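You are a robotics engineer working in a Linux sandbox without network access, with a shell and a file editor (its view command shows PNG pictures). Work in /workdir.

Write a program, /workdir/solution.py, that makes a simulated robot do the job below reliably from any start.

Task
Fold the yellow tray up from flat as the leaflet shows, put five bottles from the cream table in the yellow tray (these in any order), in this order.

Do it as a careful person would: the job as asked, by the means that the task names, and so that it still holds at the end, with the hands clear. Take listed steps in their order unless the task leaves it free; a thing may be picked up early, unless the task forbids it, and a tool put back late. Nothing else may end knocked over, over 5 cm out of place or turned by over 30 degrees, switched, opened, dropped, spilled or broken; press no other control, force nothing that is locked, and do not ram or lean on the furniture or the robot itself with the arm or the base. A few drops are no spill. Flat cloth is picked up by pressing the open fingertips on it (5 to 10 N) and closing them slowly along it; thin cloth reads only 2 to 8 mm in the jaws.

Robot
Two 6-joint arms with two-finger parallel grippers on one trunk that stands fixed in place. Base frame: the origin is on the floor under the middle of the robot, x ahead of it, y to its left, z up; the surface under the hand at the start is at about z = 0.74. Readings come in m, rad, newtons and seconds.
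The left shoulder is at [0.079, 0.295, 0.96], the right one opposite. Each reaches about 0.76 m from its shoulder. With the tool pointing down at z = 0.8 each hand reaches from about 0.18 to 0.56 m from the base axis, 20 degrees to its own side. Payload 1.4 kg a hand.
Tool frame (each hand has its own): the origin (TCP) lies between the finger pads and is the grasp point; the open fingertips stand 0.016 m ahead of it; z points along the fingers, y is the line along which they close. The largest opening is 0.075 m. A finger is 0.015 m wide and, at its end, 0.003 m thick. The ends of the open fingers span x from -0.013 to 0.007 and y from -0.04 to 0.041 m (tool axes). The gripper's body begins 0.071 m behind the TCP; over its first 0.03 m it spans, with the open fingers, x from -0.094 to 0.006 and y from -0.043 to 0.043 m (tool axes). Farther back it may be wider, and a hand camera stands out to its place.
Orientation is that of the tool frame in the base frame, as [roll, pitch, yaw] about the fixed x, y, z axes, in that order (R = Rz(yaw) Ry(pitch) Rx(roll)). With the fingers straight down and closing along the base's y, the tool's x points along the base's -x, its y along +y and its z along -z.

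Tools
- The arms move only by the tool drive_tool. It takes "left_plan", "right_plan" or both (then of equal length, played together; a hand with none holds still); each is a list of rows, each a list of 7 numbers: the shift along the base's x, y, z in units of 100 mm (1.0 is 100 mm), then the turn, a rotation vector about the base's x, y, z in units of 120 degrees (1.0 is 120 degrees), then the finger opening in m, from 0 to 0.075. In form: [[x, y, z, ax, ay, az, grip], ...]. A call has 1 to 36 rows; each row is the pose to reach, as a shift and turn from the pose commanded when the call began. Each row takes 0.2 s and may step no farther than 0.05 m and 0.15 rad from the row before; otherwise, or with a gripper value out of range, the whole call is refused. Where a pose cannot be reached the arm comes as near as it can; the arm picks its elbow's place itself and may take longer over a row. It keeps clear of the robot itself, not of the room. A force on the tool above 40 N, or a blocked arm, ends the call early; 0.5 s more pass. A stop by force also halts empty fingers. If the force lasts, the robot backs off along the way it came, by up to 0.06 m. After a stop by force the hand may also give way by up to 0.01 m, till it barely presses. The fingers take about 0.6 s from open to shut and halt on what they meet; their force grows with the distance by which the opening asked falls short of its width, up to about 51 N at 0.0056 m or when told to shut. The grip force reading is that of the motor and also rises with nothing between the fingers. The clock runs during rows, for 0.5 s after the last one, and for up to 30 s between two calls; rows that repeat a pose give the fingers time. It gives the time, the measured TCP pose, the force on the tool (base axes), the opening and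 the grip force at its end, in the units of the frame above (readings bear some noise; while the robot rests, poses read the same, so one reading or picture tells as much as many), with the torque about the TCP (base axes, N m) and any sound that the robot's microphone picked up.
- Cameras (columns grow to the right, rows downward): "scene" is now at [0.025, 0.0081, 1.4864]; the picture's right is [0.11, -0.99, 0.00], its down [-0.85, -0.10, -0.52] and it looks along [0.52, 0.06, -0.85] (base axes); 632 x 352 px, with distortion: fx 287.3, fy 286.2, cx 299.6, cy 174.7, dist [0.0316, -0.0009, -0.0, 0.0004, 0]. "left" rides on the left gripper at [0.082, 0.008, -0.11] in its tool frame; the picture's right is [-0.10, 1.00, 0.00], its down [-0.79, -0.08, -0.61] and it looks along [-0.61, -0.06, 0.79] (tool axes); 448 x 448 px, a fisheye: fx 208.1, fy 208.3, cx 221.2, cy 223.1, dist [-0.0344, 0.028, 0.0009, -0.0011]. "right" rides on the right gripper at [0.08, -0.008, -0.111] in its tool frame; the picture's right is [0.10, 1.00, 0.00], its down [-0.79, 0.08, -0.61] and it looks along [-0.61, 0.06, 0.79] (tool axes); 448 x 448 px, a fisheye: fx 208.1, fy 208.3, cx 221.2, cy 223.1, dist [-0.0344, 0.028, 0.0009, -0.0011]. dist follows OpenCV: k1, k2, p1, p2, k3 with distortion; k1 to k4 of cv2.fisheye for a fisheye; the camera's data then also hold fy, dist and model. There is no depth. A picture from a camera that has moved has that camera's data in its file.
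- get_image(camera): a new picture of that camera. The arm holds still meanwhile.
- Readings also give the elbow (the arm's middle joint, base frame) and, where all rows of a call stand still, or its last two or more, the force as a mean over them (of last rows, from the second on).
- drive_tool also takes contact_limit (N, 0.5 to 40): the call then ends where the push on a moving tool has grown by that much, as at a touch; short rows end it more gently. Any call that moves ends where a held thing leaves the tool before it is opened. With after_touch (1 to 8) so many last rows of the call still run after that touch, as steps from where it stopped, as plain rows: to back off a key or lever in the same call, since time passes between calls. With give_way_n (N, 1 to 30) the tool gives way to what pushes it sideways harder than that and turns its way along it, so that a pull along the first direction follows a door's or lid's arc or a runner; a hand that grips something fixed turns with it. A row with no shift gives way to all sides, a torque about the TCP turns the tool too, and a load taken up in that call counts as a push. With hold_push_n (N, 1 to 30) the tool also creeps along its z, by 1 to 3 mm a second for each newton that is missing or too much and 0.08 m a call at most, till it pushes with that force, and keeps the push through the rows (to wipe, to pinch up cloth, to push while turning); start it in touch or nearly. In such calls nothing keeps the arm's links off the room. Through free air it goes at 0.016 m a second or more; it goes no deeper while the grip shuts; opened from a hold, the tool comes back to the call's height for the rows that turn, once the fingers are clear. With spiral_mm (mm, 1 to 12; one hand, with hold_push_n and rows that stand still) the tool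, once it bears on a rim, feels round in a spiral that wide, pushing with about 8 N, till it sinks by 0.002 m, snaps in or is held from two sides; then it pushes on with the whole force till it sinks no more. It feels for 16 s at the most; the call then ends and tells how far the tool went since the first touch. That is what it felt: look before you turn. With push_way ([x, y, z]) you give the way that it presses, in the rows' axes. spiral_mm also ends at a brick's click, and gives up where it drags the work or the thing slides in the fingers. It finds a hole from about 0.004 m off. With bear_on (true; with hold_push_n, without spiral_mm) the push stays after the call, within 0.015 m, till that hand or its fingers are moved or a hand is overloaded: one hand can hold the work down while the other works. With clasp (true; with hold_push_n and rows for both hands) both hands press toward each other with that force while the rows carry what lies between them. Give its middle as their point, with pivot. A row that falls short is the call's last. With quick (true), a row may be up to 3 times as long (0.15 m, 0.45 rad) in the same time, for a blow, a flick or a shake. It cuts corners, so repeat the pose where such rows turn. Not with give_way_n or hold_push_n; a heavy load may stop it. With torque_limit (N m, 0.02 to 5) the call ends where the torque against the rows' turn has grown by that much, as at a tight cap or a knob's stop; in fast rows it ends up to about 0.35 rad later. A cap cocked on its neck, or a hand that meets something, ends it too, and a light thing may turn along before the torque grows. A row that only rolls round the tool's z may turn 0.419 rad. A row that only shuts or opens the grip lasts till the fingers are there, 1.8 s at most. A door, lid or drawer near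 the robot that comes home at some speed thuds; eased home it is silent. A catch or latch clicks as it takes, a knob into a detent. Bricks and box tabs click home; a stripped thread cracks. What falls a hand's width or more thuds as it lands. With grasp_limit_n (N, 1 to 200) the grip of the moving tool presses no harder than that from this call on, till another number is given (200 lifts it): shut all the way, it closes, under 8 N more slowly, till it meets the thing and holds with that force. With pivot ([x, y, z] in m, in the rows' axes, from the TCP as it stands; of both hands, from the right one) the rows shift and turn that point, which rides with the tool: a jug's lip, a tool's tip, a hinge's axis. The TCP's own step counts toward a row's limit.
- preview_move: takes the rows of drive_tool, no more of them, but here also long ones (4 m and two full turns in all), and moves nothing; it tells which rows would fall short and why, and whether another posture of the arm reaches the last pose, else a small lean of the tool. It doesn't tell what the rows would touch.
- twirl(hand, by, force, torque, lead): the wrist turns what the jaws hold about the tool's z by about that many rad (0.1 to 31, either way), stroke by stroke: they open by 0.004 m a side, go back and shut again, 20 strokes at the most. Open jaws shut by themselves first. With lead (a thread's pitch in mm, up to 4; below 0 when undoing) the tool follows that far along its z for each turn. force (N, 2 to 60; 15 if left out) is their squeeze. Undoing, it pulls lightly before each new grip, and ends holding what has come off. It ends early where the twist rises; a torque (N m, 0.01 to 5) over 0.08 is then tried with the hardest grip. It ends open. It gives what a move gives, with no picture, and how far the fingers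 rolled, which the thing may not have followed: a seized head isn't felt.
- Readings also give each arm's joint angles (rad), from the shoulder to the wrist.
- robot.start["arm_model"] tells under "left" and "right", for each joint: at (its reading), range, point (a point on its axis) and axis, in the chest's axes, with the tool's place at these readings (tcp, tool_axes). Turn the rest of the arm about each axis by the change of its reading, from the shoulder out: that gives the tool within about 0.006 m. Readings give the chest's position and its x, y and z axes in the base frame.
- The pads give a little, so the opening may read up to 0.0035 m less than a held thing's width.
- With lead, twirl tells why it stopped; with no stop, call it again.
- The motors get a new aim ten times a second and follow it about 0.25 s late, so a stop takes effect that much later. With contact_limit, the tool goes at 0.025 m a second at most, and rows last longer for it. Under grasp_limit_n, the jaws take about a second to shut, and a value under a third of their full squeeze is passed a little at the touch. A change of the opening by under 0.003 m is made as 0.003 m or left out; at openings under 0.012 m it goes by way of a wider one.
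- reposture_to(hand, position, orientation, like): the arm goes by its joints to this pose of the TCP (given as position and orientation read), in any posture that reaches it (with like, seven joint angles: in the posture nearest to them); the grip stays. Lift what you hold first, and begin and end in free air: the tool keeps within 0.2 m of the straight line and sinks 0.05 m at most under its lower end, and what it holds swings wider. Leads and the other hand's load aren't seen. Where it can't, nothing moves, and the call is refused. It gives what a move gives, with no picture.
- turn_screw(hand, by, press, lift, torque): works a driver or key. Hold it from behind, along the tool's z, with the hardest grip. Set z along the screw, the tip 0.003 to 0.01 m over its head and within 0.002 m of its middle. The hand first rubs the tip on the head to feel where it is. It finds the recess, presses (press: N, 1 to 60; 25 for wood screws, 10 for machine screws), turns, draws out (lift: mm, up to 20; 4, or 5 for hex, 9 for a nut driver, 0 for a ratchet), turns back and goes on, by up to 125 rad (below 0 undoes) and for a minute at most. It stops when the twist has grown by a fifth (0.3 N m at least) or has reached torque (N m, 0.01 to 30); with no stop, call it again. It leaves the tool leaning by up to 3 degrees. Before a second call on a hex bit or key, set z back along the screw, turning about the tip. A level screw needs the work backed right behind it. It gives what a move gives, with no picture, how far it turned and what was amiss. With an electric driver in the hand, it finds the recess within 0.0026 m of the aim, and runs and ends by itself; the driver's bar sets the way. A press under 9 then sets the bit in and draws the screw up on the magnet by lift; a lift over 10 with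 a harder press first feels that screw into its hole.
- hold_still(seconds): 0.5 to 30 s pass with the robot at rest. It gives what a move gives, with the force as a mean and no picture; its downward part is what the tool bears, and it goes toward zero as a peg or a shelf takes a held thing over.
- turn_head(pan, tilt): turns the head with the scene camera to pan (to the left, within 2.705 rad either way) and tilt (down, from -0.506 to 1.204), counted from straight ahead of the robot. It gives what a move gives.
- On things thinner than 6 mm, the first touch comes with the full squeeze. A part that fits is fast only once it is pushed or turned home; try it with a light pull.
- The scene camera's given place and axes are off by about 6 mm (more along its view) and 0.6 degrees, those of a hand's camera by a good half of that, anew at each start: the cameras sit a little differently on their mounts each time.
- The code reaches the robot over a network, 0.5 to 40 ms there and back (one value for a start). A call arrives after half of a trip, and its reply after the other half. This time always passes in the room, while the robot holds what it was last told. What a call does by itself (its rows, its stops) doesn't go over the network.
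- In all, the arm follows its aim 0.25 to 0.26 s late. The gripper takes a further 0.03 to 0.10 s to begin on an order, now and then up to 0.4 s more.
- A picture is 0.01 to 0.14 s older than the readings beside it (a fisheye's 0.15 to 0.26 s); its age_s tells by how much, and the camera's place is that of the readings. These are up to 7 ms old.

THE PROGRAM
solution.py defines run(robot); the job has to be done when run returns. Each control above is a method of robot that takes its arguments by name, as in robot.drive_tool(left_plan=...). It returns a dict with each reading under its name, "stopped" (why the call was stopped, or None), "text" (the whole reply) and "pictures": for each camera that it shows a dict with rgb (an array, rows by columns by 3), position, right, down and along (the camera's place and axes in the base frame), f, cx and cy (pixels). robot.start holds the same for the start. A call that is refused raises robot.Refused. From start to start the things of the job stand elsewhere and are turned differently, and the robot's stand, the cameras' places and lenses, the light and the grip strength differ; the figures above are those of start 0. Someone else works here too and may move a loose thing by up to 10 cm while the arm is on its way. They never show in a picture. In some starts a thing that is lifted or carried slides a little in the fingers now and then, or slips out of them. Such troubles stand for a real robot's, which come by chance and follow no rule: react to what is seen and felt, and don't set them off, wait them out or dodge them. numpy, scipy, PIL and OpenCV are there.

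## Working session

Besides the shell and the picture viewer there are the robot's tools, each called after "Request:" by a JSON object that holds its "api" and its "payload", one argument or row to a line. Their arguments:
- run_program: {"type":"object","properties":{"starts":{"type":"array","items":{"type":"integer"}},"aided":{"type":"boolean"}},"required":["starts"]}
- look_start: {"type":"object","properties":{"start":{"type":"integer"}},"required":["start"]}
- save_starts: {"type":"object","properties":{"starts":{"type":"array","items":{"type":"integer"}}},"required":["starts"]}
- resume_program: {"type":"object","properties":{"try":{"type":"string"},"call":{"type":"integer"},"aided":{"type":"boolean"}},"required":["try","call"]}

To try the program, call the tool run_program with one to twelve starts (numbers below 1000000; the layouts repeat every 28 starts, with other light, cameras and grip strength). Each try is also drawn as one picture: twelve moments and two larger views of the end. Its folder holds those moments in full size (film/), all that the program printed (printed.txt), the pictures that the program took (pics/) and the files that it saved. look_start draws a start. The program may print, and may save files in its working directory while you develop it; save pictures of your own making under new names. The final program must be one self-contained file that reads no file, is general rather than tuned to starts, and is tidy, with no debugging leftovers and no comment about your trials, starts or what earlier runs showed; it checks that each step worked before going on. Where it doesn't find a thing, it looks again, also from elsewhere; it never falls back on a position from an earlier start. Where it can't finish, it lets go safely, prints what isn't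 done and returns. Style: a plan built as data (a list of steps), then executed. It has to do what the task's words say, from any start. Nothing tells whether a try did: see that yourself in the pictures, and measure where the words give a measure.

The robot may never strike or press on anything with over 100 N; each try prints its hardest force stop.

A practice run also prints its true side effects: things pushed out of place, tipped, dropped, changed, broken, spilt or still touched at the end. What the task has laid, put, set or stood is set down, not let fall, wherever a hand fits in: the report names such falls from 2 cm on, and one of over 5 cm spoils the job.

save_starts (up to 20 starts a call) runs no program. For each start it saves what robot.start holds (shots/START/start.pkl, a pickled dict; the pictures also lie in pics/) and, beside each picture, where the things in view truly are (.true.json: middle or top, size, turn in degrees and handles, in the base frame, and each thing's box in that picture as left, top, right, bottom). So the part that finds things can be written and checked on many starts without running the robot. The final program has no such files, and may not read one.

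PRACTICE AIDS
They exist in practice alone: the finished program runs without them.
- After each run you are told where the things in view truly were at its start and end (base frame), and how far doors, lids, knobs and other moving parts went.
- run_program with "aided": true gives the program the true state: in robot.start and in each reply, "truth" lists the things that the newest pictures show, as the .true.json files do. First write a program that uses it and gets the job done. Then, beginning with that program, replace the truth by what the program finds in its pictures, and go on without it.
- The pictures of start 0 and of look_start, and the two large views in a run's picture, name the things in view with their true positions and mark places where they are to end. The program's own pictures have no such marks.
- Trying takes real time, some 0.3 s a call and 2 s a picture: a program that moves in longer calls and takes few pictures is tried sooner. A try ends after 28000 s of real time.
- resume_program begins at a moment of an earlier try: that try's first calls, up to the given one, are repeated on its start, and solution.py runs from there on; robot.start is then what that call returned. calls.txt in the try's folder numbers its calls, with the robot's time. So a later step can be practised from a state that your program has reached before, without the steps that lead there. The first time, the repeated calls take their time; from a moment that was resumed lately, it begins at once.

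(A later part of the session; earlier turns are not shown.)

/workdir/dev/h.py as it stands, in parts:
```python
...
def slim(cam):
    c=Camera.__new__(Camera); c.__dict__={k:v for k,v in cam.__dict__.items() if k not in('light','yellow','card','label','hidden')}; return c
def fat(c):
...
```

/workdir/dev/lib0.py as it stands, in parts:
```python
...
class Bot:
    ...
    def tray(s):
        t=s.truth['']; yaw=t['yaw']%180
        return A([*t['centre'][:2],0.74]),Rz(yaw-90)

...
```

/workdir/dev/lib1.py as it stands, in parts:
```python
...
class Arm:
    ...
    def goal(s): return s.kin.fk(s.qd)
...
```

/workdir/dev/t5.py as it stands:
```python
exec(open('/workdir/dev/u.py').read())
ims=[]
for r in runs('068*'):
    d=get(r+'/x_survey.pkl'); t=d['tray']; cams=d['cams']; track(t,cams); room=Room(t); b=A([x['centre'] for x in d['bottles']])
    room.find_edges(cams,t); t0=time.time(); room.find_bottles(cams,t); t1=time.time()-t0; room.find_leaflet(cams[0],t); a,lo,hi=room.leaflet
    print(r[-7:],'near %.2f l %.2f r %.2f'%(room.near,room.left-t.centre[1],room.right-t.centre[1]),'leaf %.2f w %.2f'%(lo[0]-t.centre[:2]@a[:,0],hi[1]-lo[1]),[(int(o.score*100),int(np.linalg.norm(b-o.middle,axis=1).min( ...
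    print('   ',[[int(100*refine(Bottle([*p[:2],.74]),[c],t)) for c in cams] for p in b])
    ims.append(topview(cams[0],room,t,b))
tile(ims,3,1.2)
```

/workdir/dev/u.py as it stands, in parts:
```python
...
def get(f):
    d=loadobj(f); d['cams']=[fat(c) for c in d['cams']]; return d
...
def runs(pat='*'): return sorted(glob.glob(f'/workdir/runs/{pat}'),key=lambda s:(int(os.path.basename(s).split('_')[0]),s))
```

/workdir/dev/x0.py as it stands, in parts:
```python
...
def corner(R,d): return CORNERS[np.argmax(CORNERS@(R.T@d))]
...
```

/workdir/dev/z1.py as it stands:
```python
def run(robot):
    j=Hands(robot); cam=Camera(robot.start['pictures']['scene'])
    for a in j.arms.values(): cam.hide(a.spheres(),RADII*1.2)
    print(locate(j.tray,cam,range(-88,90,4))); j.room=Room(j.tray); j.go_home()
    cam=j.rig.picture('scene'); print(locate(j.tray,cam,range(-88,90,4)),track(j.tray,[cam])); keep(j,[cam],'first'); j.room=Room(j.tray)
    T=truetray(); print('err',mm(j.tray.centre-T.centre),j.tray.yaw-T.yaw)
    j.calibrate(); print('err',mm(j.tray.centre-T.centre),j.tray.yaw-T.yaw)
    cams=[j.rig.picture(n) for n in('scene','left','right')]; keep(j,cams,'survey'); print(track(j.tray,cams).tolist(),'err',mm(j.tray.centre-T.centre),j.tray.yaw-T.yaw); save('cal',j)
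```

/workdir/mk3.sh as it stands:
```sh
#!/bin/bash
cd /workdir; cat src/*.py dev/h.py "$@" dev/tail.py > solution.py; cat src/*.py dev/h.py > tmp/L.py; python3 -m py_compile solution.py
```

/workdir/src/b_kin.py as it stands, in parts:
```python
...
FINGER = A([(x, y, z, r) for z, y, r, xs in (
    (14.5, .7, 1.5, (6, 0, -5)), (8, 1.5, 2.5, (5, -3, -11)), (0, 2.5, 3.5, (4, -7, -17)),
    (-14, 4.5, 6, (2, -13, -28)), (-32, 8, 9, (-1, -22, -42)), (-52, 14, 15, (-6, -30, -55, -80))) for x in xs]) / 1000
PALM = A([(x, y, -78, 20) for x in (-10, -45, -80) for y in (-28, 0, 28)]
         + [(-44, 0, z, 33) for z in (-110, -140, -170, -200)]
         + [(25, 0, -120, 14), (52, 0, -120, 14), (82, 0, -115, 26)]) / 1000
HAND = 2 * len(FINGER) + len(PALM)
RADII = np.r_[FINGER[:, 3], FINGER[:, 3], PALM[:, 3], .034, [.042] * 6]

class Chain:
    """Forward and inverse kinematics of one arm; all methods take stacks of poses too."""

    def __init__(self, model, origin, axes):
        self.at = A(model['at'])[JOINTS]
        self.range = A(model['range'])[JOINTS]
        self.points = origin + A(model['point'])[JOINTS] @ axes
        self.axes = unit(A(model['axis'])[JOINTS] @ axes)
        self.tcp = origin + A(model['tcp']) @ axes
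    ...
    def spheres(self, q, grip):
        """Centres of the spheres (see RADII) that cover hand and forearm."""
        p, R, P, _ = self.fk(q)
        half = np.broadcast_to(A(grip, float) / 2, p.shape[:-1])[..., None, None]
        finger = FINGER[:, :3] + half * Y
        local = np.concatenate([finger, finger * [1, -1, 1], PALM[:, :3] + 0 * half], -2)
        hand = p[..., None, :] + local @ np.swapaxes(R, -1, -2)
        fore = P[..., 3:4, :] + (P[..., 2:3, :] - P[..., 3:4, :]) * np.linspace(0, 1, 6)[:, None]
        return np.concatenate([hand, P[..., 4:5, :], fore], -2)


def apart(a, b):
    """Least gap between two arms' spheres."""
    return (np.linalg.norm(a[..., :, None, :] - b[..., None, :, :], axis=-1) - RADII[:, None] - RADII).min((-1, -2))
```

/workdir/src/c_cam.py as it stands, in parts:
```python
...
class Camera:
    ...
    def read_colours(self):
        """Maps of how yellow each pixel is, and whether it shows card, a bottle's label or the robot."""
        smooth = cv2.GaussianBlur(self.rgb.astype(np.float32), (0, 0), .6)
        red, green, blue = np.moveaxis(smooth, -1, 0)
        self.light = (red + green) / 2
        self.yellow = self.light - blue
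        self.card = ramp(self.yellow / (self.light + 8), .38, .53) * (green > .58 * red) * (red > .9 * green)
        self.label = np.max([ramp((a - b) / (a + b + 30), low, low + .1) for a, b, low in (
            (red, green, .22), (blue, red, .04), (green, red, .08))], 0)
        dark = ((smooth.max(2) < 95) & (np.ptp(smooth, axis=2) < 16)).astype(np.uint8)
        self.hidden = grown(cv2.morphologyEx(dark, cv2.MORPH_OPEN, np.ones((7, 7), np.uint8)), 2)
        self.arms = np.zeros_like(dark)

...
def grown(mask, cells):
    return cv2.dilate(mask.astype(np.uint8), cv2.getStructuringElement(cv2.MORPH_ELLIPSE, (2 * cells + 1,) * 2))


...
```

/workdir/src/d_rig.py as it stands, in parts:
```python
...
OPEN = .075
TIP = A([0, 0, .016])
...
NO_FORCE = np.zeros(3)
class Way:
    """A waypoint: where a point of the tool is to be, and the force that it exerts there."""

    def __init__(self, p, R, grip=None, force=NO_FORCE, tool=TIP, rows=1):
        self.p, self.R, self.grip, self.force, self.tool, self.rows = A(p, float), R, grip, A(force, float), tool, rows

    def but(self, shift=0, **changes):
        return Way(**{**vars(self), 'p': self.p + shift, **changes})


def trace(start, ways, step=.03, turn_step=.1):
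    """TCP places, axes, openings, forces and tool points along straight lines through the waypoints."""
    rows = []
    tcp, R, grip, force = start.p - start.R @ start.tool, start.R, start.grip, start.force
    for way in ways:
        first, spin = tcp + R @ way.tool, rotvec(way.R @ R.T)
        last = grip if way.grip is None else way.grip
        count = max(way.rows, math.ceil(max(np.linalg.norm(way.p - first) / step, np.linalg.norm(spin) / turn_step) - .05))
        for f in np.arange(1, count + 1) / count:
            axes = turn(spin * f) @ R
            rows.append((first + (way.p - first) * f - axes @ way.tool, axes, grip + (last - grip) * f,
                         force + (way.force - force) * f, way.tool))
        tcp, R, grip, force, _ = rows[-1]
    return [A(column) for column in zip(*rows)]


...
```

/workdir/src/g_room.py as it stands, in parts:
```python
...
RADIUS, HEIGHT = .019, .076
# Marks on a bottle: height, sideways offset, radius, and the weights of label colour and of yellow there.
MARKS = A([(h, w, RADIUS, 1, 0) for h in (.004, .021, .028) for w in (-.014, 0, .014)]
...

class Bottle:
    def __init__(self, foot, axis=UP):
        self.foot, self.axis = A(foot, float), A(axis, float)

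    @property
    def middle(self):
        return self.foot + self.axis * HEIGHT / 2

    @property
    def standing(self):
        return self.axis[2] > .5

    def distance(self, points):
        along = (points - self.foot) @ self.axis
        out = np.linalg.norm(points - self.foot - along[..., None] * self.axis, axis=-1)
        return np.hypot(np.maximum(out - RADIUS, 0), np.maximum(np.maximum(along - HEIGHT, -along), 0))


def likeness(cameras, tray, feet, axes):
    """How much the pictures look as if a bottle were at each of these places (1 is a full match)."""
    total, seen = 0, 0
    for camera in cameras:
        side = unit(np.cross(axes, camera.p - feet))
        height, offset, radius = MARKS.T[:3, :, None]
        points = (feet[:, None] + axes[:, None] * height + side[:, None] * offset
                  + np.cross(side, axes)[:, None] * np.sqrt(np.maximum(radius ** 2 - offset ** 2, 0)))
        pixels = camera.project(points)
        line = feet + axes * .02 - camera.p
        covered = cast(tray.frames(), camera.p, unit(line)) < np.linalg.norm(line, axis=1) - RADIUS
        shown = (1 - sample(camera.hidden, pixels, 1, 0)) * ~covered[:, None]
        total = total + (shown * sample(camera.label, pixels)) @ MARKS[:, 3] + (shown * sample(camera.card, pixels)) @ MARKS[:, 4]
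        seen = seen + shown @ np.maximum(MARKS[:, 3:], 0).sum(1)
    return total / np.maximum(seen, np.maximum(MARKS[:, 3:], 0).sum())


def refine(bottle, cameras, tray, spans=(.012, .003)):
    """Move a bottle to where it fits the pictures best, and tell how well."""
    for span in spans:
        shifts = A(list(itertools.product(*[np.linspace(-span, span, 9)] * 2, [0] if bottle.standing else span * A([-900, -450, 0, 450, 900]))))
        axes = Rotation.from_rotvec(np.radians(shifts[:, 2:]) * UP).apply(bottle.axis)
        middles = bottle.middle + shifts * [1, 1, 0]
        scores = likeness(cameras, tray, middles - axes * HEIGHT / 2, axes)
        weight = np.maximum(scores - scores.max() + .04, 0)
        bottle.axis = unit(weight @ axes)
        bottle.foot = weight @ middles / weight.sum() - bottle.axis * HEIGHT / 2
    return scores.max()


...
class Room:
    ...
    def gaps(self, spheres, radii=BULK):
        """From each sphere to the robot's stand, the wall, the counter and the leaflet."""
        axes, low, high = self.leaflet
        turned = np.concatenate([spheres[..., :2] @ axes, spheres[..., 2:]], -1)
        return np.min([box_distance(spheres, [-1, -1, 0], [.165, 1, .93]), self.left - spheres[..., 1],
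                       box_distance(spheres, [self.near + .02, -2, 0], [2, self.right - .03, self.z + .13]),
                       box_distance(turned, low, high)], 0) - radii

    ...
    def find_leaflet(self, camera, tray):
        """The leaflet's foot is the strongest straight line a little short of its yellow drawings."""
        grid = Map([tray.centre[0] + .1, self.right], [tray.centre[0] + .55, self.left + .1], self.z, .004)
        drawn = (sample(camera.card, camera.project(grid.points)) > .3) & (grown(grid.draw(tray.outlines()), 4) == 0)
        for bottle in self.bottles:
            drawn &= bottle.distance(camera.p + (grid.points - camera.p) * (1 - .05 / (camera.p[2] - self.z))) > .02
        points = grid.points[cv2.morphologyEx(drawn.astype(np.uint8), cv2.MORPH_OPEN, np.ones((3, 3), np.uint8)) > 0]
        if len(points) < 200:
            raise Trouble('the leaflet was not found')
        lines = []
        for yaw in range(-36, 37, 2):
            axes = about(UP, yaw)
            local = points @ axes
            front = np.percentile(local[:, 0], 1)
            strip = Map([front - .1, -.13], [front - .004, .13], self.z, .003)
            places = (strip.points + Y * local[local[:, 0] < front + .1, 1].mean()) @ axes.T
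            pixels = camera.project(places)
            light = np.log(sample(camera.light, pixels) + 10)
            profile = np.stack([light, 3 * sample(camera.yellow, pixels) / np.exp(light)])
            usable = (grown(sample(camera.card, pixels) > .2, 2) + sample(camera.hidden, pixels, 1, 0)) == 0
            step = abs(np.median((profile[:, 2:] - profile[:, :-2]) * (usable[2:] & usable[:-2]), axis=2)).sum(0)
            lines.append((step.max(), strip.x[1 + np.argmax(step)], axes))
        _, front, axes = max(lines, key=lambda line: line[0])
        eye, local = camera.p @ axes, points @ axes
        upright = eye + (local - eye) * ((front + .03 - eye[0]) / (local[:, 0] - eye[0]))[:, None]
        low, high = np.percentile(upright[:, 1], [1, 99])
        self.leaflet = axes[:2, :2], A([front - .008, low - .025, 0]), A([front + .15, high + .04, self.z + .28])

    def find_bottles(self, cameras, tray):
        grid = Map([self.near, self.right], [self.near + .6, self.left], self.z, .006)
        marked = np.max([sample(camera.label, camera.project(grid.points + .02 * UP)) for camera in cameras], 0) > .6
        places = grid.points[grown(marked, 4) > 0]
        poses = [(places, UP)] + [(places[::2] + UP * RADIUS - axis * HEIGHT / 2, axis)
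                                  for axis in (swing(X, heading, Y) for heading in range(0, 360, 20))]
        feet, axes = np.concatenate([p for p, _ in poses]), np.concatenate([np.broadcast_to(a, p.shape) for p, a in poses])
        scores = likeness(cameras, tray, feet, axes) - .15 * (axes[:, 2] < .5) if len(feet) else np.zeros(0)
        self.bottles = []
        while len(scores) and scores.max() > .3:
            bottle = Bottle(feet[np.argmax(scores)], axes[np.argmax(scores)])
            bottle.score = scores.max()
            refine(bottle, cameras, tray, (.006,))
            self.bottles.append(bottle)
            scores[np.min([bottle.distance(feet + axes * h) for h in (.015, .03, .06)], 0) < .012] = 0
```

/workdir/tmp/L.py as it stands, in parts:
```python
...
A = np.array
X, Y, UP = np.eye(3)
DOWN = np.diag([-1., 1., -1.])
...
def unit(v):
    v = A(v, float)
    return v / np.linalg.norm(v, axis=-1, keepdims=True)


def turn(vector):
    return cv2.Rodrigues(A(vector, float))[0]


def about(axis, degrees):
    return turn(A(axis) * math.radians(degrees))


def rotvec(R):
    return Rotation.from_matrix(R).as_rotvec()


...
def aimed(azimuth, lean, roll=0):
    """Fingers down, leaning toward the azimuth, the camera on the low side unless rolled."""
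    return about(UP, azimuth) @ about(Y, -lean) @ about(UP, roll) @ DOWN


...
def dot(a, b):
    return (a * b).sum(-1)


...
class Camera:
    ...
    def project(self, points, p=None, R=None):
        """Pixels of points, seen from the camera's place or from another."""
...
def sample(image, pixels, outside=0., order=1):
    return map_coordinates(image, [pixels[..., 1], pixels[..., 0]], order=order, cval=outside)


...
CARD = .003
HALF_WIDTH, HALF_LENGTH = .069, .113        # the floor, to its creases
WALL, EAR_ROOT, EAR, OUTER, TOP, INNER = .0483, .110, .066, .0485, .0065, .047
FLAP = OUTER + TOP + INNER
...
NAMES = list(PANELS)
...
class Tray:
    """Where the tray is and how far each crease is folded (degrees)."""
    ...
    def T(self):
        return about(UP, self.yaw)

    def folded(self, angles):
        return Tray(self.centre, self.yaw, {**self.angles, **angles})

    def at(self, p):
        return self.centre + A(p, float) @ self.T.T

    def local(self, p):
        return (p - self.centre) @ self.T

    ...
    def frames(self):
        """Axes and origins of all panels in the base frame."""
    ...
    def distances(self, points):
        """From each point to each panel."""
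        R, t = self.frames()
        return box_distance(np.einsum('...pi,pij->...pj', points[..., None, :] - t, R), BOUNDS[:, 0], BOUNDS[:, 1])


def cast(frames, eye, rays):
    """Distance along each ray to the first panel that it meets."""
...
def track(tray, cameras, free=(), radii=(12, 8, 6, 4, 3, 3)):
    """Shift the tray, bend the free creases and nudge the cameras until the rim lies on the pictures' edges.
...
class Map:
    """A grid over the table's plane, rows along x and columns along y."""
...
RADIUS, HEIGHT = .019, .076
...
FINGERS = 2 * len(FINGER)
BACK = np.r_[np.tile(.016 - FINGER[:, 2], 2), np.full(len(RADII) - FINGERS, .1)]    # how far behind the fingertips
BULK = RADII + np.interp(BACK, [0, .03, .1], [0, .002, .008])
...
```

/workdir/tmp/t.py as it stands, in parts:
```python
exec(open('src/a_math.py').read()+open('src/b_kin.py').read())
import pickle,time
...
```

View /workdir/tmp/m.png

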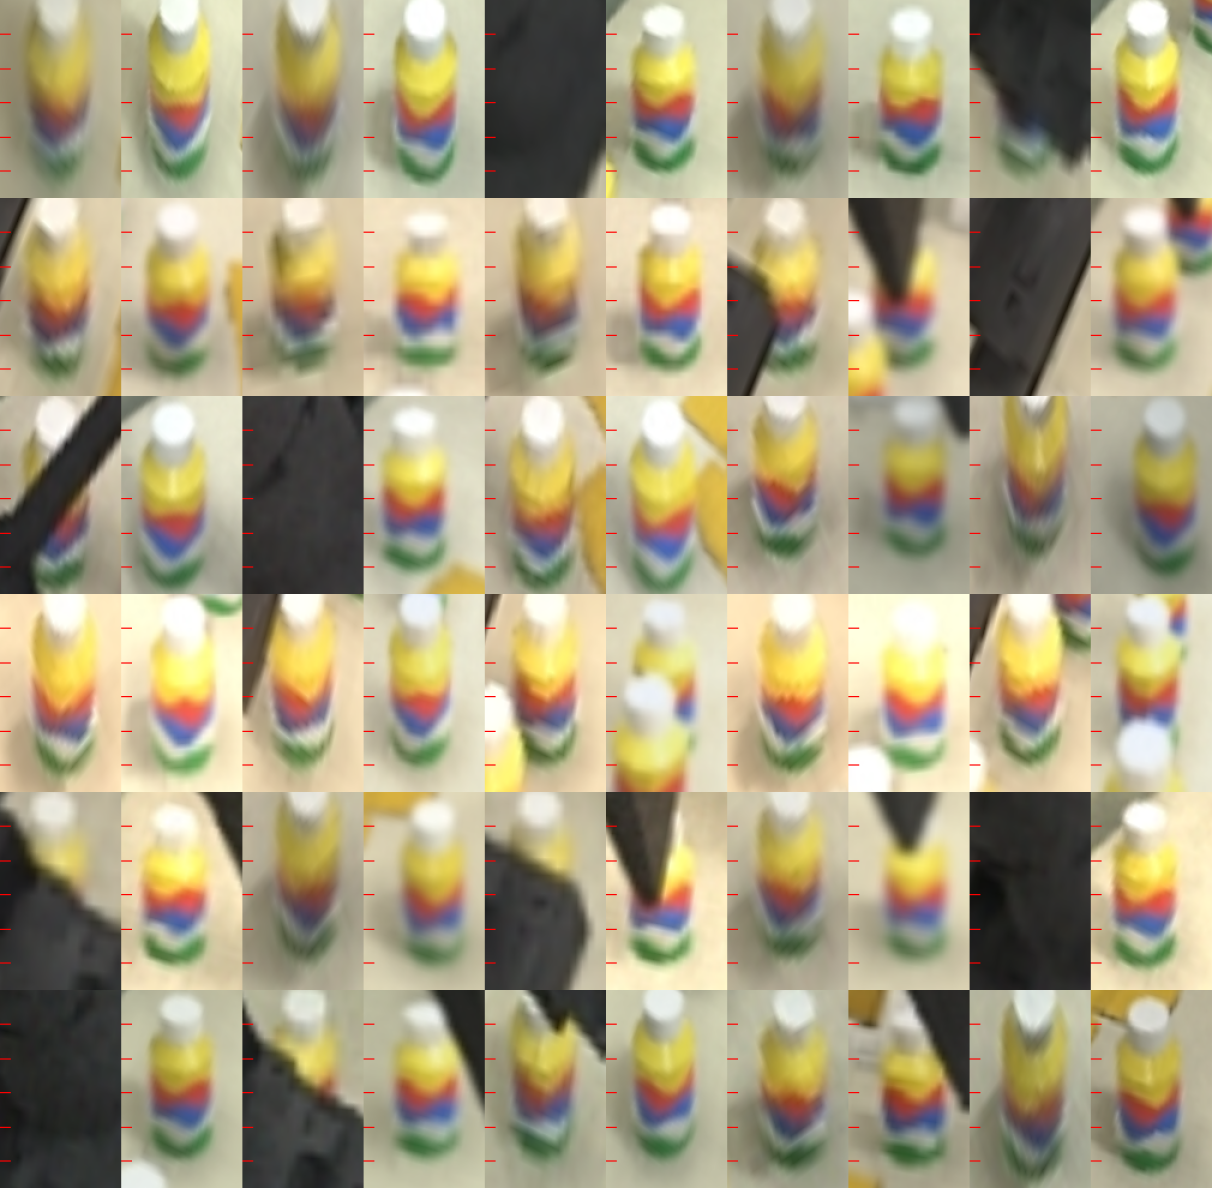

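```bash
cd /workdir && cat > dev/t7.py <<'E'
exec(open('/workdir/dev/u.py').read())
P=[]
hs=np.arange(-.008,.062,.004)
for r in runs('068*')[::1]:
    d=get(r+'/x_survey.pkl'); t=d['tray']; cams=d['cams']; track(t,cams); T=d['all']['']; TT=Tray([*T['centre'][:2],.74],T['yaw']%180-90)
    for b in d['bottles'][:5]:
        f=t.at(TT.local(A([*b['centre'][:2],.74])))
        c=cams[1] if f[1]>t.centre[1] else cams[2]
        side=unit(np.cross(UP,c.p-f)); fr=np.cross(side,UP)
        pts=A([f+UP*h+side*w+fr*math.sqrt(max(RADIUS**2-w*w,0)) for h in hs for w in(-.012,0,.012)]+[f+UP*.076]*3+[f+UP*.068+fr*.013]*3+[f+UP*.02+side*.028]*3)
        px=c.project(pts)
        if sample(c.hidden,px,1,0).any(): continue
        R,G,B=[sample(c.rgb[...,i].astype(float),px) for i in range(3)]; L=(R+G)/2
        P.append(np.stack([(R-G)/(R+G+30),(L-B)/(L+B+30),np.log(L+10)],1).reshape(-1,3,3).mean(1))
P=A(P); P-=P[:,-1:]; print(len(P))
for h,m,s in zip([*hs,.076,.068,1],np.median(P,0),P.std(0)): print('%.3f'%h,m.round(2),s.round(2))
E
python3 dev/t7.py
```

```text
27
-0.008 [-0.    0.   -0.06] [0.03 0.09 0.08]
-0.004 [-0.01  0.   -0.09] [0.03 0.09 0.1 ]
0.000 [-0.05  0.01 -0.16] [0.04 0.08 0.16]
0.004 [-0.1   0.03 -0.45] [0.05 0.08 0.18]
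0.008 [-0.13  0.04 -0.51] [0.04 0.09 0.17]
0.012 [-0.1   0.01 -0.4 ] [0.04 0.09 0.16]
0.016 [-0.06 -0.04 -0.29] [0.02 0.09 0.11]
0.020 [-0.05 -0.12 -0.33] [0.02 0.1  0.14]
0.024 [-0.04 -0.19 -0.53] [0.03 0.09 0.16]
0.028 [ 0.02 -0.19 -0.59] [0.06 0.08 0.12]
0.032 [ 0.16 -0.1  -0.55] [0.06 0.09 0.1 ]
0.036 [ 0.25  0.07 -0.44] [0.05 0.1  0.11]
0.040 [ 0.21  0.24 -0.31] [0.06 0.09 0.12]
0.044 [ 0.13  0.3  -0.18] [0.05 0.08 0.12]
0.048 [ 0.07  0.34 -0.08] [0.04 0.09 0.12]
0.052 [ 0.03  0.33 -0.02] [0.02 0.09 0.13]
0.056 [0.02 0.3  0.04] [0.02 0.08 0.15]
0.060 [0.02 0.28 0.04] [0.02 0.08 0.15]
0.076 [-0.02 -0.07  0.16] [0.02 0.07 0.24]
0.068 [ 0.   -0.   -0.03] [0.02 0.08 0.19]
1.000 [0. 0. 0.] [0. 0. 0.]
```

```bash
cd /workdir && python3 - <<'E'
import re
p='src/c_cam.py'; s=open(p).read()
s=s.replace('''"""Maps of how yellow each pixel is, and whether it shows card, a bottle's label or the robot."""''','''"""Maps of each pixel's colour, and of whether it shows card or the robot."""''')
a=s.index("        self.label = "); b=s.index("        dark = ")
s=s[:a]+'''        self.hues = [3 * (red - green) / (red + green + 30), 2 * self.yellow / (self.light + blue + 30), .6 * np.log(self.light + 10)]
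'''+s[b:]
open(p,'w').write(s)
p='src/g_room.py'; s=open(p).read()
a=s.index("# Marks on a bottle"); b=s.index("class Bottle")
s=s[:a]+'''# Marks on and round a bottle: height, sideways offset, radius, and the three hues there as against the table's.
STRIPES = ((.006, -.36, .06, -.3), (.016, -.18, -.08, -.17), (.025, -.09, -.4, -.33), (.035, .72, .06, -.28),
           (.042, .5, .54, -.15), (.052, .09, .66, 0))
MARKS = A([(h, w, RADIUS, *hues) for h, *hues in STRIPES for w in (-.014, 0, .014)]
          + [(HEIGHT, w, 0, -.06, -.14, .1) for w in (-.008, 0, .008)]
          + [(h, w, 0, 0, 0, 0) for h in (.005, .028, .048) for w in (-.024, .024)]
          + [(-.007, w, RADIUS, 0, 0, 0) for w in (-.008, .008)])


'''+s[b:]
a=s.index("def likeness"); b=s.index("def refine")
s=s[:a]+'''def likeness(cameras, tray, feet, axes):
    """How well the pictures correlate with a bottle at each of these places; near and clear views count most."""
    total, weights = 0, .02
    for camera in cameras:
        side = unit(np.cross(axes, camera.p - feet))
        height, offset, radius = MARKS.T[:3, :, None]
        points = (feet[:, None] + axes[:, None] * height + side[:, None] * offset
                  + np.cross(side, axes)[:, None] * np.sqrt(np.maximum(radius ** 2 - offset ** 2, 0)))
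        pixels, line = camera.project(points), feet + axes * .025 - camera.p
        distance = np.linalg.norm(line, axis=1)
        covered = cast(tray.frames(), camera.p, unit(line)) < distance - RADIUS
        shown = (1 - sample(camera.hidden, pixels, 1, 0))[..., None] + 1e-9
        seen, model = (shown * (hues - (shown * hues).sum(1, keepdims=True) / shown.sum(1, keepdims=True))
                       for hues in (np.stack([sample(hue, pixels) for hue in camera.hues], -1), MARKS[:, 3:]))
        weight = shown.mean((1, 2)) ** 4 * ~covered * np.minimum(.3 / distance, 2) ** 3
        total = total + weight * (seen * model).sum((1, 2)) / np.sqrt(((seen ** 2).sum((1, 2)) + .1) * ((model ** 2).sum((1, 2)) + .1))
        weights = weights + weight
    return total / weights


'''+s[b:]
a=s.index("    def find_bottles")
s=s[:a]+'''    def find_bottles(self, cameras, tray):
        """Look for bottles, standing or lying, wherever something red shows."""
        grid = Map([self.near, self.right], [self.near + .6, self.left], self.z, .005)
        reds = [sample(camera.hues[0], camera.project(grid.points + .032 * UP), np.nan) for camera in cameras]
        places = grid.points[grown(np.any([red > np.nanmedian(red) + .35 for red in reds], 0), 4) > 0]
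        places = places[self.gaps(places + UP * .04, RADIUS) > -.015]
        poses = [(places, UP)] + [(places[::3] + UP * RADIUS - axis * HEIGHT / 2, axis)
                                  for axis in (swing(X, heading, Y) for heading in range(0, 360, 20))]
        feet, axes = np.concatenate([p for p, _ in poses]), np.concatenate([np.broadcast_to(a, p.shape) for p, a in poses])
        scores = likeness(cameras, tray, feet, axes) - .15 * (axes[:, 2] < .5) if len(feet) else np.zeros(0)
        self.bottles = []
        while len(scores) and scores.max() > .4:
            bottle = Bottle(feet[np.argmax(scores)], axes[np.argmax(scores)])
            bottle.score = scores.max()
            refine(bottle, cameras, tray, (.005,))
            self.bottles.append(bottle)
            scores[np.min([bottle.distance(feet + axes * h) for h in (.015, .03, .06)], 0) < .014] = 0
'''
s=s.replace("usable = (grown(sample(camera.card, pixels) > .2, 2) + sample(camera.hidden, pixels, 1, 0)) == 0","usable = (grown(sample(camera.card, pixels) > .2, 2) + sample(camera.hidden, pixels, 1, 0) == 0) & (tray.distances(places).min(-1) > .012)")
open(p,'w').write(s)
p='dev/h.py'; s=open(p).read(); s=s.replace("'label',","'hues',"); open(p,'w').write(s)
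E
./mk3.sh dev/z1.py; sed -i 's/room.find_bottles(cams,t); t1=time.time()-t0; room.find_leaflet(cams\[0\],t)/room.find_leaflet(cams[0],t); room.find_bottles(cams,t); t1=time.time()-t0/' dev/t5.py; python3 dev/t5.py
```

```text
start12 near 0.24 l 0.36 r -0.43 leaf 0.19 w 0.65 [(87, 0), (86, 4), (86, 0), (83, 1)] 0.6s
    [[55, 84, 23], [57, 79, 90], [0, 85, 63], [56, 77, 85], [1, 88, 65]]
start14 near 0.39 l 0.40 r -0.38 leaf 0.06 w 0.63 [(85, 6), (84, 3), (81, 8)] 0.6s
    [[55, 85, 71], [49, 69, 79], [54, 74, 87], [28, 60, 60], [0, 83, 57]]
start16 near 0.29 l 0.33 r -0.46 leaf 0.01 w 0.42 [(86, 15), (84, 19), (83, 6), (79, 14)] 0.7s
    [[0, 86, 0], [0, 83, 50], [54, 81, 49], [56, 78, 84], [62, 84, 85]]
start21 near 0.34 l 0.40 r -0.39 leaf 0.23 w 0.44 [(86, 6), (84, 4), (82, 2), (81, 0), (50, 9)] 0.8s
    [[61, 76, 84], [54, 84, 74], [54, 49, 67], [54, 70, 85], [55, 81, 69]]
start25 near 0.38 l 0.36 r -0.43 leaf -0.05 w 0.37 [(86, 4), (84, 13), (77, 14), (64, 12)] 0.9s
    [[0, 78, 48], [58, 84, 86], [5, 60, 57], [55, 77, 77], [0, 85, 57]]
start26 near 0.33 l 0.39 r -0.39 leaf 0.04 w 0.47 [(88, 5), (87, 11), (87, 6), (79, 8)] 0.7s
    [[0, 86, 61], [0, 76, 58], [22, 88, 68], [53, 77, 75], [61, 84, 88]]
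```

```bash
cd /workdir && sed -i '/places = places\[self.gaps(places + UP/d' src/g_room.py && ./mk3.sh dev/z1.py; sed -i 's/room.find_leaflet(cams\[0\],t); room.find_bottles(cams,t); t1=time.time()-t0/room.find_bottles(cams,t); t1=time.time()-t0; room.find_leaflet(cams[0],t)/; /int(100\*refine/d' dev/t5.py; sed -i 's/scores.max() > .4:/scores.max() > .3:/' tmp/L.py; python3 dev/t5.py
```

```text
start12 near 0.24 l 0.36 r -0.43 leaf 0.19 w 0.47 [(87, 0), (86, 4), (86, 0), (83, 4), (83, 1)] 0.4s
start14 near 0.39 l 0.40 r -0.38 leaf 0.23 w 0.46 [(85, 6), (84, 3), (83, 4), (81, 8), (68, 6)] 0.4s
start16 near 0.29 l 0.33 r -0.46 leaf 0.18 w 0.44 [(86, 14), (86, 15), (84, 19), (83, 6), (79, 14)] 0.4s
start21 near 0.34 l 0.40 r -0.39 leaf 0.23 w 0.44 [(86, 6), (84, 4), (82, 2), (81, 0), (50, 9), (30, 342)] 0.7s
start25 near 0.38 l 0.36 r -0.43 leaf 0.17 w 0.46 [(86, 4), (84, 13), (84, 6), (77, 14), (64, 12)] 0.6s
start26 near 0.33 l 0.39 r -0.39 leaf 0.21 w 0.44 [(88, 5), (87, 11), (87, 6), (84, 13), (79, 8)] 0.5s
```

View /workdir/tmp/m.png

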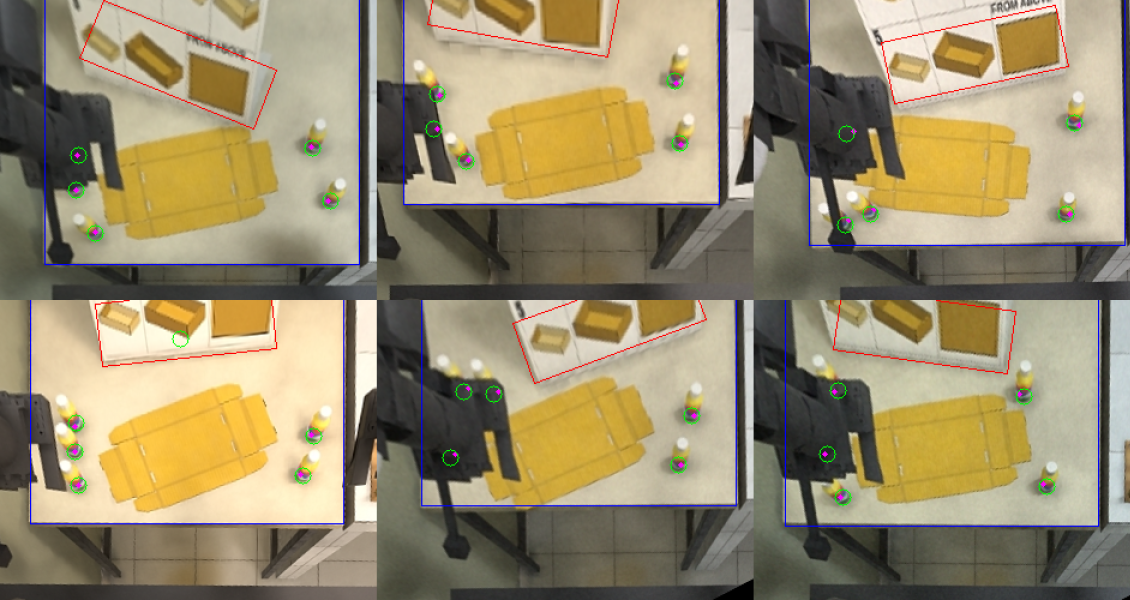

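```bash
cd /workdir && python3 - <<'E'
p='src/b_kin.py'; s=open(p).read()
a=s.index("        half = np.broadcast_to"); b=s.index("        fore = P[")
s=s[:a]+s[b:]
s=s.replace("np.concatenate([hand, P[..., 4:5, :], fore], -2)","np.concatenate([hand_spheres(p, R, grip), P[..., 4:5, :], fore], -2)")
s=s.replace('''class Chain:''','''def hand_spheres(p, R, grip):
    half = np.broadcast_to(A(grip, float) / 2, p.shape[:-1])[..., None, None]
    finger = FINGER[:, :3] + half * Y
    local = np.concatenate([finger, finger * [1, -1, 1], PALM[:, :3] + 0 * half], -2)
    return p[..., None, :] + local @ np.swapaxes(R, -1, -2)


class Chain:''')
s=s.replace('''    return (np.linalg.norm(a[..., :, None, :] - b[..., None, :, :], axis=-1) - RADII[:, None] - RADII).min((-1, -2))''',
'''    squares = dot(a, a)[..., :, None] + dot(b, b)[..., None, :] - 2 * a @ np.swapaxes(b, -1, -2)
    return (np.sqrt(abs(squares)) - RADII[:, None] - RADII).min((-1, -2))''')
open(p,'w').write(s)
p='src/d_rig.py'; s=open(p).read()
s=s.replace('''    """A waypoint: where a point of the tool is to be, and the force that it exerts there."""

    def __init__(self, p, R, grip=None, force=NO_FORCE, tool=TIP, rows=1):
        self.p, self.R, self.grip, self.force, self.tool, self.rows = A(p, float), R, grip, A(force, float), tool, rows
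''','''    """A waypoint: where a point of the tool is to be, the force that it exerts there, and the creases' angles by then."""

    def __init__(self, p, R, grip, force=NO_FORCE, tool=TIP, rows=1, shape=None):
        self.p, self.R, self.grip, self.force = A(p, float), R, grip, A(force, float)
        self.tool, self.rows, self.shape = tool, rows, shape or {}

    @property
    def tcp(self):
        return self.p - self.R @ self.tool
''')
s=s.replace("start.p - start.R @ start.tool, start.R","start.tcp, start.R").replace("        last = grip if way.grip is None else way.grip\n","").replace("(last - grip) * f","(way.grip - grip) * f")
open(p,'w').write(s)
E
cat > src/h_moves.py <<'E'


# ---------------------------------------------------------------- the hands' moves, in the tray frame
# Each script takes the creases' present angles and some settings, and gives its waypoints by phase.

def posed(tilt, lean, roll=0):
    """Tool axes: fingers down, tilted away from the robot, then leaning to the left."""
    return about(X, lean) @ aimed(0, tilt, roll)


def fingertip(R, toward, grip, corner=False):
    """The end of the pad of the finger that lies toward a direction, or that end's lower corner."""
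    x = (.0073 if R[2, 0] < 0 else -.006) if corner else 0
    return A([x, math.copysign(grip / 2, R[:, 1] @ toward), TIP[2]])


def hinged(way, s, angle, **changes):
    """A waypoint given on a flat long wall, carried along as that wall is folded."""
    Q, hinge = about(-s * Y, angle), A([s * HALF_WIDTH, 0, CARD / 2])
    return way.but(p=hinge + Q @ (way.p - hinge), R=Q @ way.R, shape={**way.shape, ('wall', s): angle}, **changes)


def let_off(way, grip, back=.06, **changes):
    """Stop pressing, open, and draw back along the fingers."""
    way = way.but(force=NO_FORCE, rows=2)
    return [way, way.but(grip=grip, rows=3), way.but(-way.R[:, 2] * back, grip=grip, **changes)]


def springback(angle):
    """Where a crease comes to rest after it was held at an angle for a while."""
    return .62 * (angle - 10)


def pin(shape, v, u, tilt, lean):
    """Hold the blank down with the closed fingertips."""
    R = posed(tilt, lean)
    spot = Way([v, u, CARD], R, 0, tool=fingertip(R, -UP, .0028, corner=True))
    return dict(near=[spot.but(UP * .05)], press=[spot.but(UP * .012), spot.but(rows=3), spot.but(force=-15 * UP, rows=3)])


def flick(shape, s, e, tilt, push=3):
    """Press a fingertip against the end of a flat ear and take it up by friction, so that it stays off the table."""
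    out, R, ear = e * Y, posed(tilt, -8 * e), ('ear', s, e)
    root = A([s * .087, e * EAR_ROOT, 0])
    edge = Way(root + out * EAR, R, OPEN, -out * push, fingertip(R, out, OPEN, corner=True))
    arc = [edge.but(p=root + swing(out, angle) * EAR, force=-swing(out, angle) * push, shape={ear: angle})
           for angle in (.4, .8, 1.2, 1.6, 2.2, 3, 5, 9, 15, 22, 30, 38, 46)]
    beside, top = edge.but(out * .006, force=NO_FORCE), arc[-1].but(force=NO_FORCE, shape={ear: 20})
    return dict(near=[beside.but(UP * .05)], land=[beside],
                lift=[edge.but(force=edge.force - UP, rows=4), edge.but(rows=3), *arc,
                      top.but((UP + out) * .005, rows=2), top.but(UP * .01 + out * .035)])


def stroke(shape, s, e, tilt, top):
    """Scoop up a raised ear, pinch it, and swing its wall up by it."""
    ear, out, steep, grip = ('ear', s, e), e * Y, 68, .05
    wall, first, root = shape['wall', s], min(shape[ear], steep), A([s * .092, e * EAR_ROOT, CARD / 2])
    height = hinged(Way(root + swing(out, first) * EAR, DOWN, 0), s, wall).p[2]

    def scoop(f):
        angle, depth, tilted = A([first, np.clip(height - .0085, .004, .012), min(tilt, 15)]) * (1 - f) + A([steep, .03, tilt]) * f
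        R = posed(tilted - s * wall, e * (steep - 90))
        return Way(root + swing(out, angle) * EAR - swing(out, steep) * depth + swing(out, steep - 90) * CARD / 2,
                   R, grip, tool=fingertip(R, out, grip), shape={ear: angle})

    under, held = scoop(0), Way(root + swing(out, steep) * (EAR - .03), scoop(1).R, 0, shape={ear: steep})
    rest = hinged(held, s, max(springback(top), wall))
    return dict(near=[hinged(under.but(out * .014 + UP * .02), s, wall)],
                scoop=[hinged(way, s, wall) for way in [under.but(out * .008), *map(scoop, np.linspace(0, 1, 5))]],
                pinch=[hinged(held, s, wall, rows=5), hinged(held, s, wall, rows=3)],
                swing=[hinged(held, s, angle, force=-3 * UP) for angle in np.linspace(wall, top, 6)[1:]],
                leave=[hinged(held, s, (top + springback(top)) / 2), rest,
                       *let_off(rest, .04, shape={**rest.shape, ear: springback(steep)})])


def clamp(shape, s, u, lean, roll, height=0., down=12):
    """Set one fingertip at the foot of a creased wall and close the other on it, which stands it upright."""
    R = posed(0, lean, roll)

    def inner(v, z, grip, force=0, **changes):
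        return Way([s * v, u, CARD + z], R, grip, -UP * force, fingertip(R, -s * X, grip, corner=True), **changes)

    upright = {('wall', s): 90}
    return dict(near=[inner(.048, .075, OPEN)],
                straddle=[inner(.048, height + .008, OPEN), inner(.064, height + .003, .068, rows=2), inner(.064, height, .068, down, rows=3)],
                pinch=[inner(.066, height, 0, down, rows=14, shape=upright), inner(.066, height, 0, down, rows=3, shape=upright)])


def overfold(shape, s, e, lean, top, depth=.014):
    """Clamp a wall and its raised ear together and bend them far inward, so that the wall then stands by itself."""
    phases = clamp(shape, s, e * .112, lean, 90 * e, .01, 3)
    flat = {('ear', s, e): 0}
    held = Way([s * (HALF_WIDTH + depth), e * .112, CARD / 2], about(s * Y, 90) @ posed(0, lean, 90 * e), 0, -4 * UP, shape=flat)
    return dict(phases, swing=[hinged(held, s, angle) for angle in np.linspace(90, top, 6)],
                leave=[*(hinged(held, s, angle) for angle in np.linspace(top, 86, 4)[1:]), *let_off(hinged(held, s, 86), .03)])


def fold_ear(shape, s, e, lean, roll):
    """Sweep an ear round with the back of one finger, then pinch it against its wall."""
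    R, inward, ear, z, radius = posed(0, -e * lean, roll), -s * X, ('ear', s, e), .03, .044
    root = A([s * (HALF_WIDTH + .035 / math.tan(math.radians(shape['wall', s]))), e * EAR_ROOT, z])
    outline = A([(x, np.sign(R[:, 1] @ inward) * y, -back) for back in (0, .017)
                 for x in (.0073, -.006 - .93 * back) for y in (0, .0014 + .25 * back)]) @ R.T

    def behind(angle, gap=0, after=None):
        grip, ahead = np.interp(angle, [0, 60], [.03, OPEN]), swing(e * Y, angle + 90, inward)
        return Way(root + swing(e * Y, angle, inward) * radius - ahead * ((outline @ ahead).max() + CARD / 2 + gap),
                   R, grip, tool=fingertip(R, inward, grip), shape={ear: angle if after is None else after})

    first = min(shape[ear], 100)
    start = behind(first, .012)
    pinch = Way([s * (HALF_WIDTH - .0025), e * (EAR_ROOT - radius + .004), z], R, .012, rows=5, shape={ear: 170})
    return dict(near=[start.but(UP * .055)],
                sweep=[start, *map(behind, np.linspace(first, 140, 12))], pinch=[pinch, pinch.but(rows=3)],
                leave=[behind(120).but(rows=4), behind(98).but(UP * .01), behind(98, after=91).but(UP * .06)])


def raise_flap(shape, e, tilt):
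    """Slip a finger under an end flap while the other hand lifts the tray, and bend the flap up."""
    out, R, steep, outer = e * Y, posed(tilt, -30 * e), 60, ('outer', e)
    root = A([-.03, e * HALF_LENGTH, CARD / 2])

    def under(angle, depth, inward=0., lift=0.):
        return Way(root + swing(out, angle) * FLAP + swing(out, angle - 90) * CARD / 2 - swing(out, max(steep, angle)) * depth,
                   R, OPEN, swing(out, angle + 90) * lift - out * inward, fingertip(R, out, OPEN, corner=True), 2, {outer: angle})

    low = under(10, .014)
    return dict(near=[low.but(out * .025 + UP * .05, shape={})], wait=[low.but(out * .025, shape={})],
                slip=[low.but(rows=3), under(10, .014, 2.5).but(rows=4), under(15, .014, 2.5, 1), under(22, .014, 2.5, 1)],
                bend=[under(25, .015, 2, 2), under(35, .018, 1, 2), under(45, .02, .5, 2),
                      *(under(angle, .022, 0, 2) for angle in (55, 65, 75, 85, 90))],
                leave=[under(75, .022, 0, 1.3), under(60, .022, 0, .6), under(45, .022),
                       under(42, .01).but(out * .015), under(50, -.02).but(out * .02, shape={outer: 42})])


def roll_end(shape, e, tilt):
    """Push a raised flap upright with the back of one finger and wrap it over the ears, the other finger outside."""
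    out, ridge = e * Y, A([0, e * EAR_ROOT, .051])
    first, top, inner = (shape[name, e] for name in ('outer', 'top', 'inner'))

    def finger(p, lean, grip, bends):
        R = posed(tilt, -e * lean)
        return Way(p, R, grip, tool=fingertip(R, -out, grip), rows=2, shape={(name, e): bend for name, bend in zip(('outer', 'top', 'inner'), bends)})

    def upright(angle):
        lean, heading = np.interp(angle, [45, 90], [30, 15]), angle + top + inner
        edge = A([0, e * HALF_LENGTH, CARD / 2]) + swing(out, angle) * OUTER + swing(out, angle + top) * TOP + swing(out, heading) * INNER
        return finger(edge + swing(out, heading - 90) * CARD - swing(out, max(104 - lean, heading)) * .016,
                      lean, np.interp(angle, [45, 90], [.01, .055]), (angle, top, inner))

    def over(angle):
        p = ridge + swing(UP, angle, -out) * .035 + swing(out, angle) * .0052
        return finger(p, np.interp(angle, [0, 90], [15, 0]), min(.06, .1145 + np.interp(angle, [120, 135, 152], [.018, .012, 0]) - p @ out),
                      (90, min(.8 * angle, 98), angle - min(.8 * angle, 98)))

    start = upright(first)
    return dict(near=[start.but(out * .02 + UP * .03)], behind=[start.but(out * .012)],
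                push=[*map(upright, np.linspace(first, 90, 5)), *map(over, np.linspace(min(top + inner, 100) + 10, 152, 14))])


def latch(shape, e, tilt):
    """Squeeze a rolled end together low down, draw the inner wall down into its slots, and press on the ridge."""
    R, rolled = posed(tilt, 0), {('outer', e): 90, ('top', e): 85, ('inner', e): 95}
    low = Way([0, e * .109, .015], R, 0, rows=3, shape=rolled)
    ridge = Way([0, e * .1098, .0515], R, 0, tool=fingertip(R, -UP, 0, corner=True), rows=2, shape=rolled)
    return dict(near=[low.but(UP * .06 - e * Y * .012, grip=.06)], straddle=[low.but(-e * Y * .012, grip=.06)],
                squeeze=[low.but(rows=5), low], ease=[low.but(UP * .008, grip=.013), low.but(UP * .008, grip=.013)],
                nip=[low.but(UP * .008, rows=6)],
                drag=[low.but(UP * .005, force=-3 * UP), low.but(force=-6 * UP), low.but(force=-6 * UP)],
                leave=let_off(low, .03), above=[ridge.but(UP * .012, rows=4)],
                press=[ridge, ridge.but(force=-15 * UP, rows=5), ridge, ridge.but(UP * .05)])


def carry(shape, bottle, goal, azimuth, tilt, spin, rise):
    """Take a bottle between the jaws, lift it, and stand it at the goal."""
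    tool, height = A([-.004, 0, 0]), .046 if bottle.standing else .04
    grasp = Way(bottle.foot + bottle.axis * height + UP * (0 if bottle.standing else .003), aimed(azimuth, tilt), .068, tool=tool)
    righted = np.eye(3) if bottle.standing else about(np.cross(bottle.axis, UP), 90)
    down = Way(goal + UP * height, about(UP, spin) @ righted @ grasp.R, .02, tool=tool)
    up, over = grasp.but(p=[*grasp.p[:2], height + rise], grip=.02), down.but(UP * rise)
    between = [up.but(p=up.p + (over.p - up.p) * f, R=turn(rotvec(over.R @ up.R.T) * f) @ up.R) for f in (.25, .5, .75)]
    return dict(near=[grasp.but(p=[*grasp.p[:2], .115])], down=[grasp.but(UP * .03), grasp],
                shut=[grasp.but(grip=.02, rows=7)], carry=[up, *between, over],
                lower=[down.but(UP * .012), down.but(rows=3), down.but(force=-2 * UP, rows=2)],
                leave=[down.but(rows=2), down.but(grip=.052, rows=3), down.but(UP * .035, grip=.052), down.but(UP * .08, grip=.052)])


# ---------------------------------------------------------------- choosing among ways to do a move

ENOUGH = .008           # more room than this is no gain


def about_at(ideal, values, price):
    """Values for a setting, each with a cost in metres of room that it would be worth giving up to avoid it."""
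    return {value: abs(value - ideal) * price for value in values}


class Choice:
    """A script for one hand with all combinations of its settings; those given as dicts list values and their costs."""

    def __init__(self, side, script, shape, avoid=(), **settings):
        self.side, self.script = side, script
        tables = [values.items() if isinstance(values, dict) else [(values, 0)] for values in settings.values()]
        combinations = list(itertools.product(*tables))
        self.settings = [dict(zip(settings, (value for value, _ in row))) for row in combinations]
        self.costs = A([sum(cost for _, cost in row) for row in combinations])
        ways = [sum(script(shape, **setting).values(), []) for setting in self.settings]
        self.p, self.R, self.grip = (A([[getattr(way, name) for way in row] for row in ways]) for name in ('tcp', 'R', 'grip'))
        hand, groups = hand_spheres(self.p, self.R, self.grip), {}
        gaps = (hand[..., 2] - BULK[:HAND])[..., BACK[:HAND] > .02].min(-1)
        for i, k in np.ndindex(gaps.shape):
            groups.setdefault(tuple(ways[i][k].shape.items()), []).append((i, k))
        first = 0 if avoid else FINGERS
        counted = (np.arange(first, HAND) >= FINGERS)[:, None] | A([name in avoid for name in NAMES])
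        for bends, members in groups.items():
            members = tuple(zip(*members))
            distances = Tray(np.zeros(3), 0, {**shape, **dict(bends)}).distances(hand[members][:, first:])
            gaps[members] = np.minimum(gaps[members], (distances - BULK[first:HAND, None])[:, counted].min(-1))
        self.own = gaps.min(1)


class Work:
    """A chosen way to do a move: its margin to everything fixed, its merit, and the spheres that the arm sweeps."""

    def __init__(self, choice, index, margin, merit, spheres):
        self.side, self.script, self.setting = choice.side, choice.script, choice.settings[index]
        self.margin, self.merit, self.spheres = margin, merit, spheres

    def phases(self, tray, **changes):
        return self.script(tray.angles, **{**self.setting, **changes})
E
```

```text
(no output)
```

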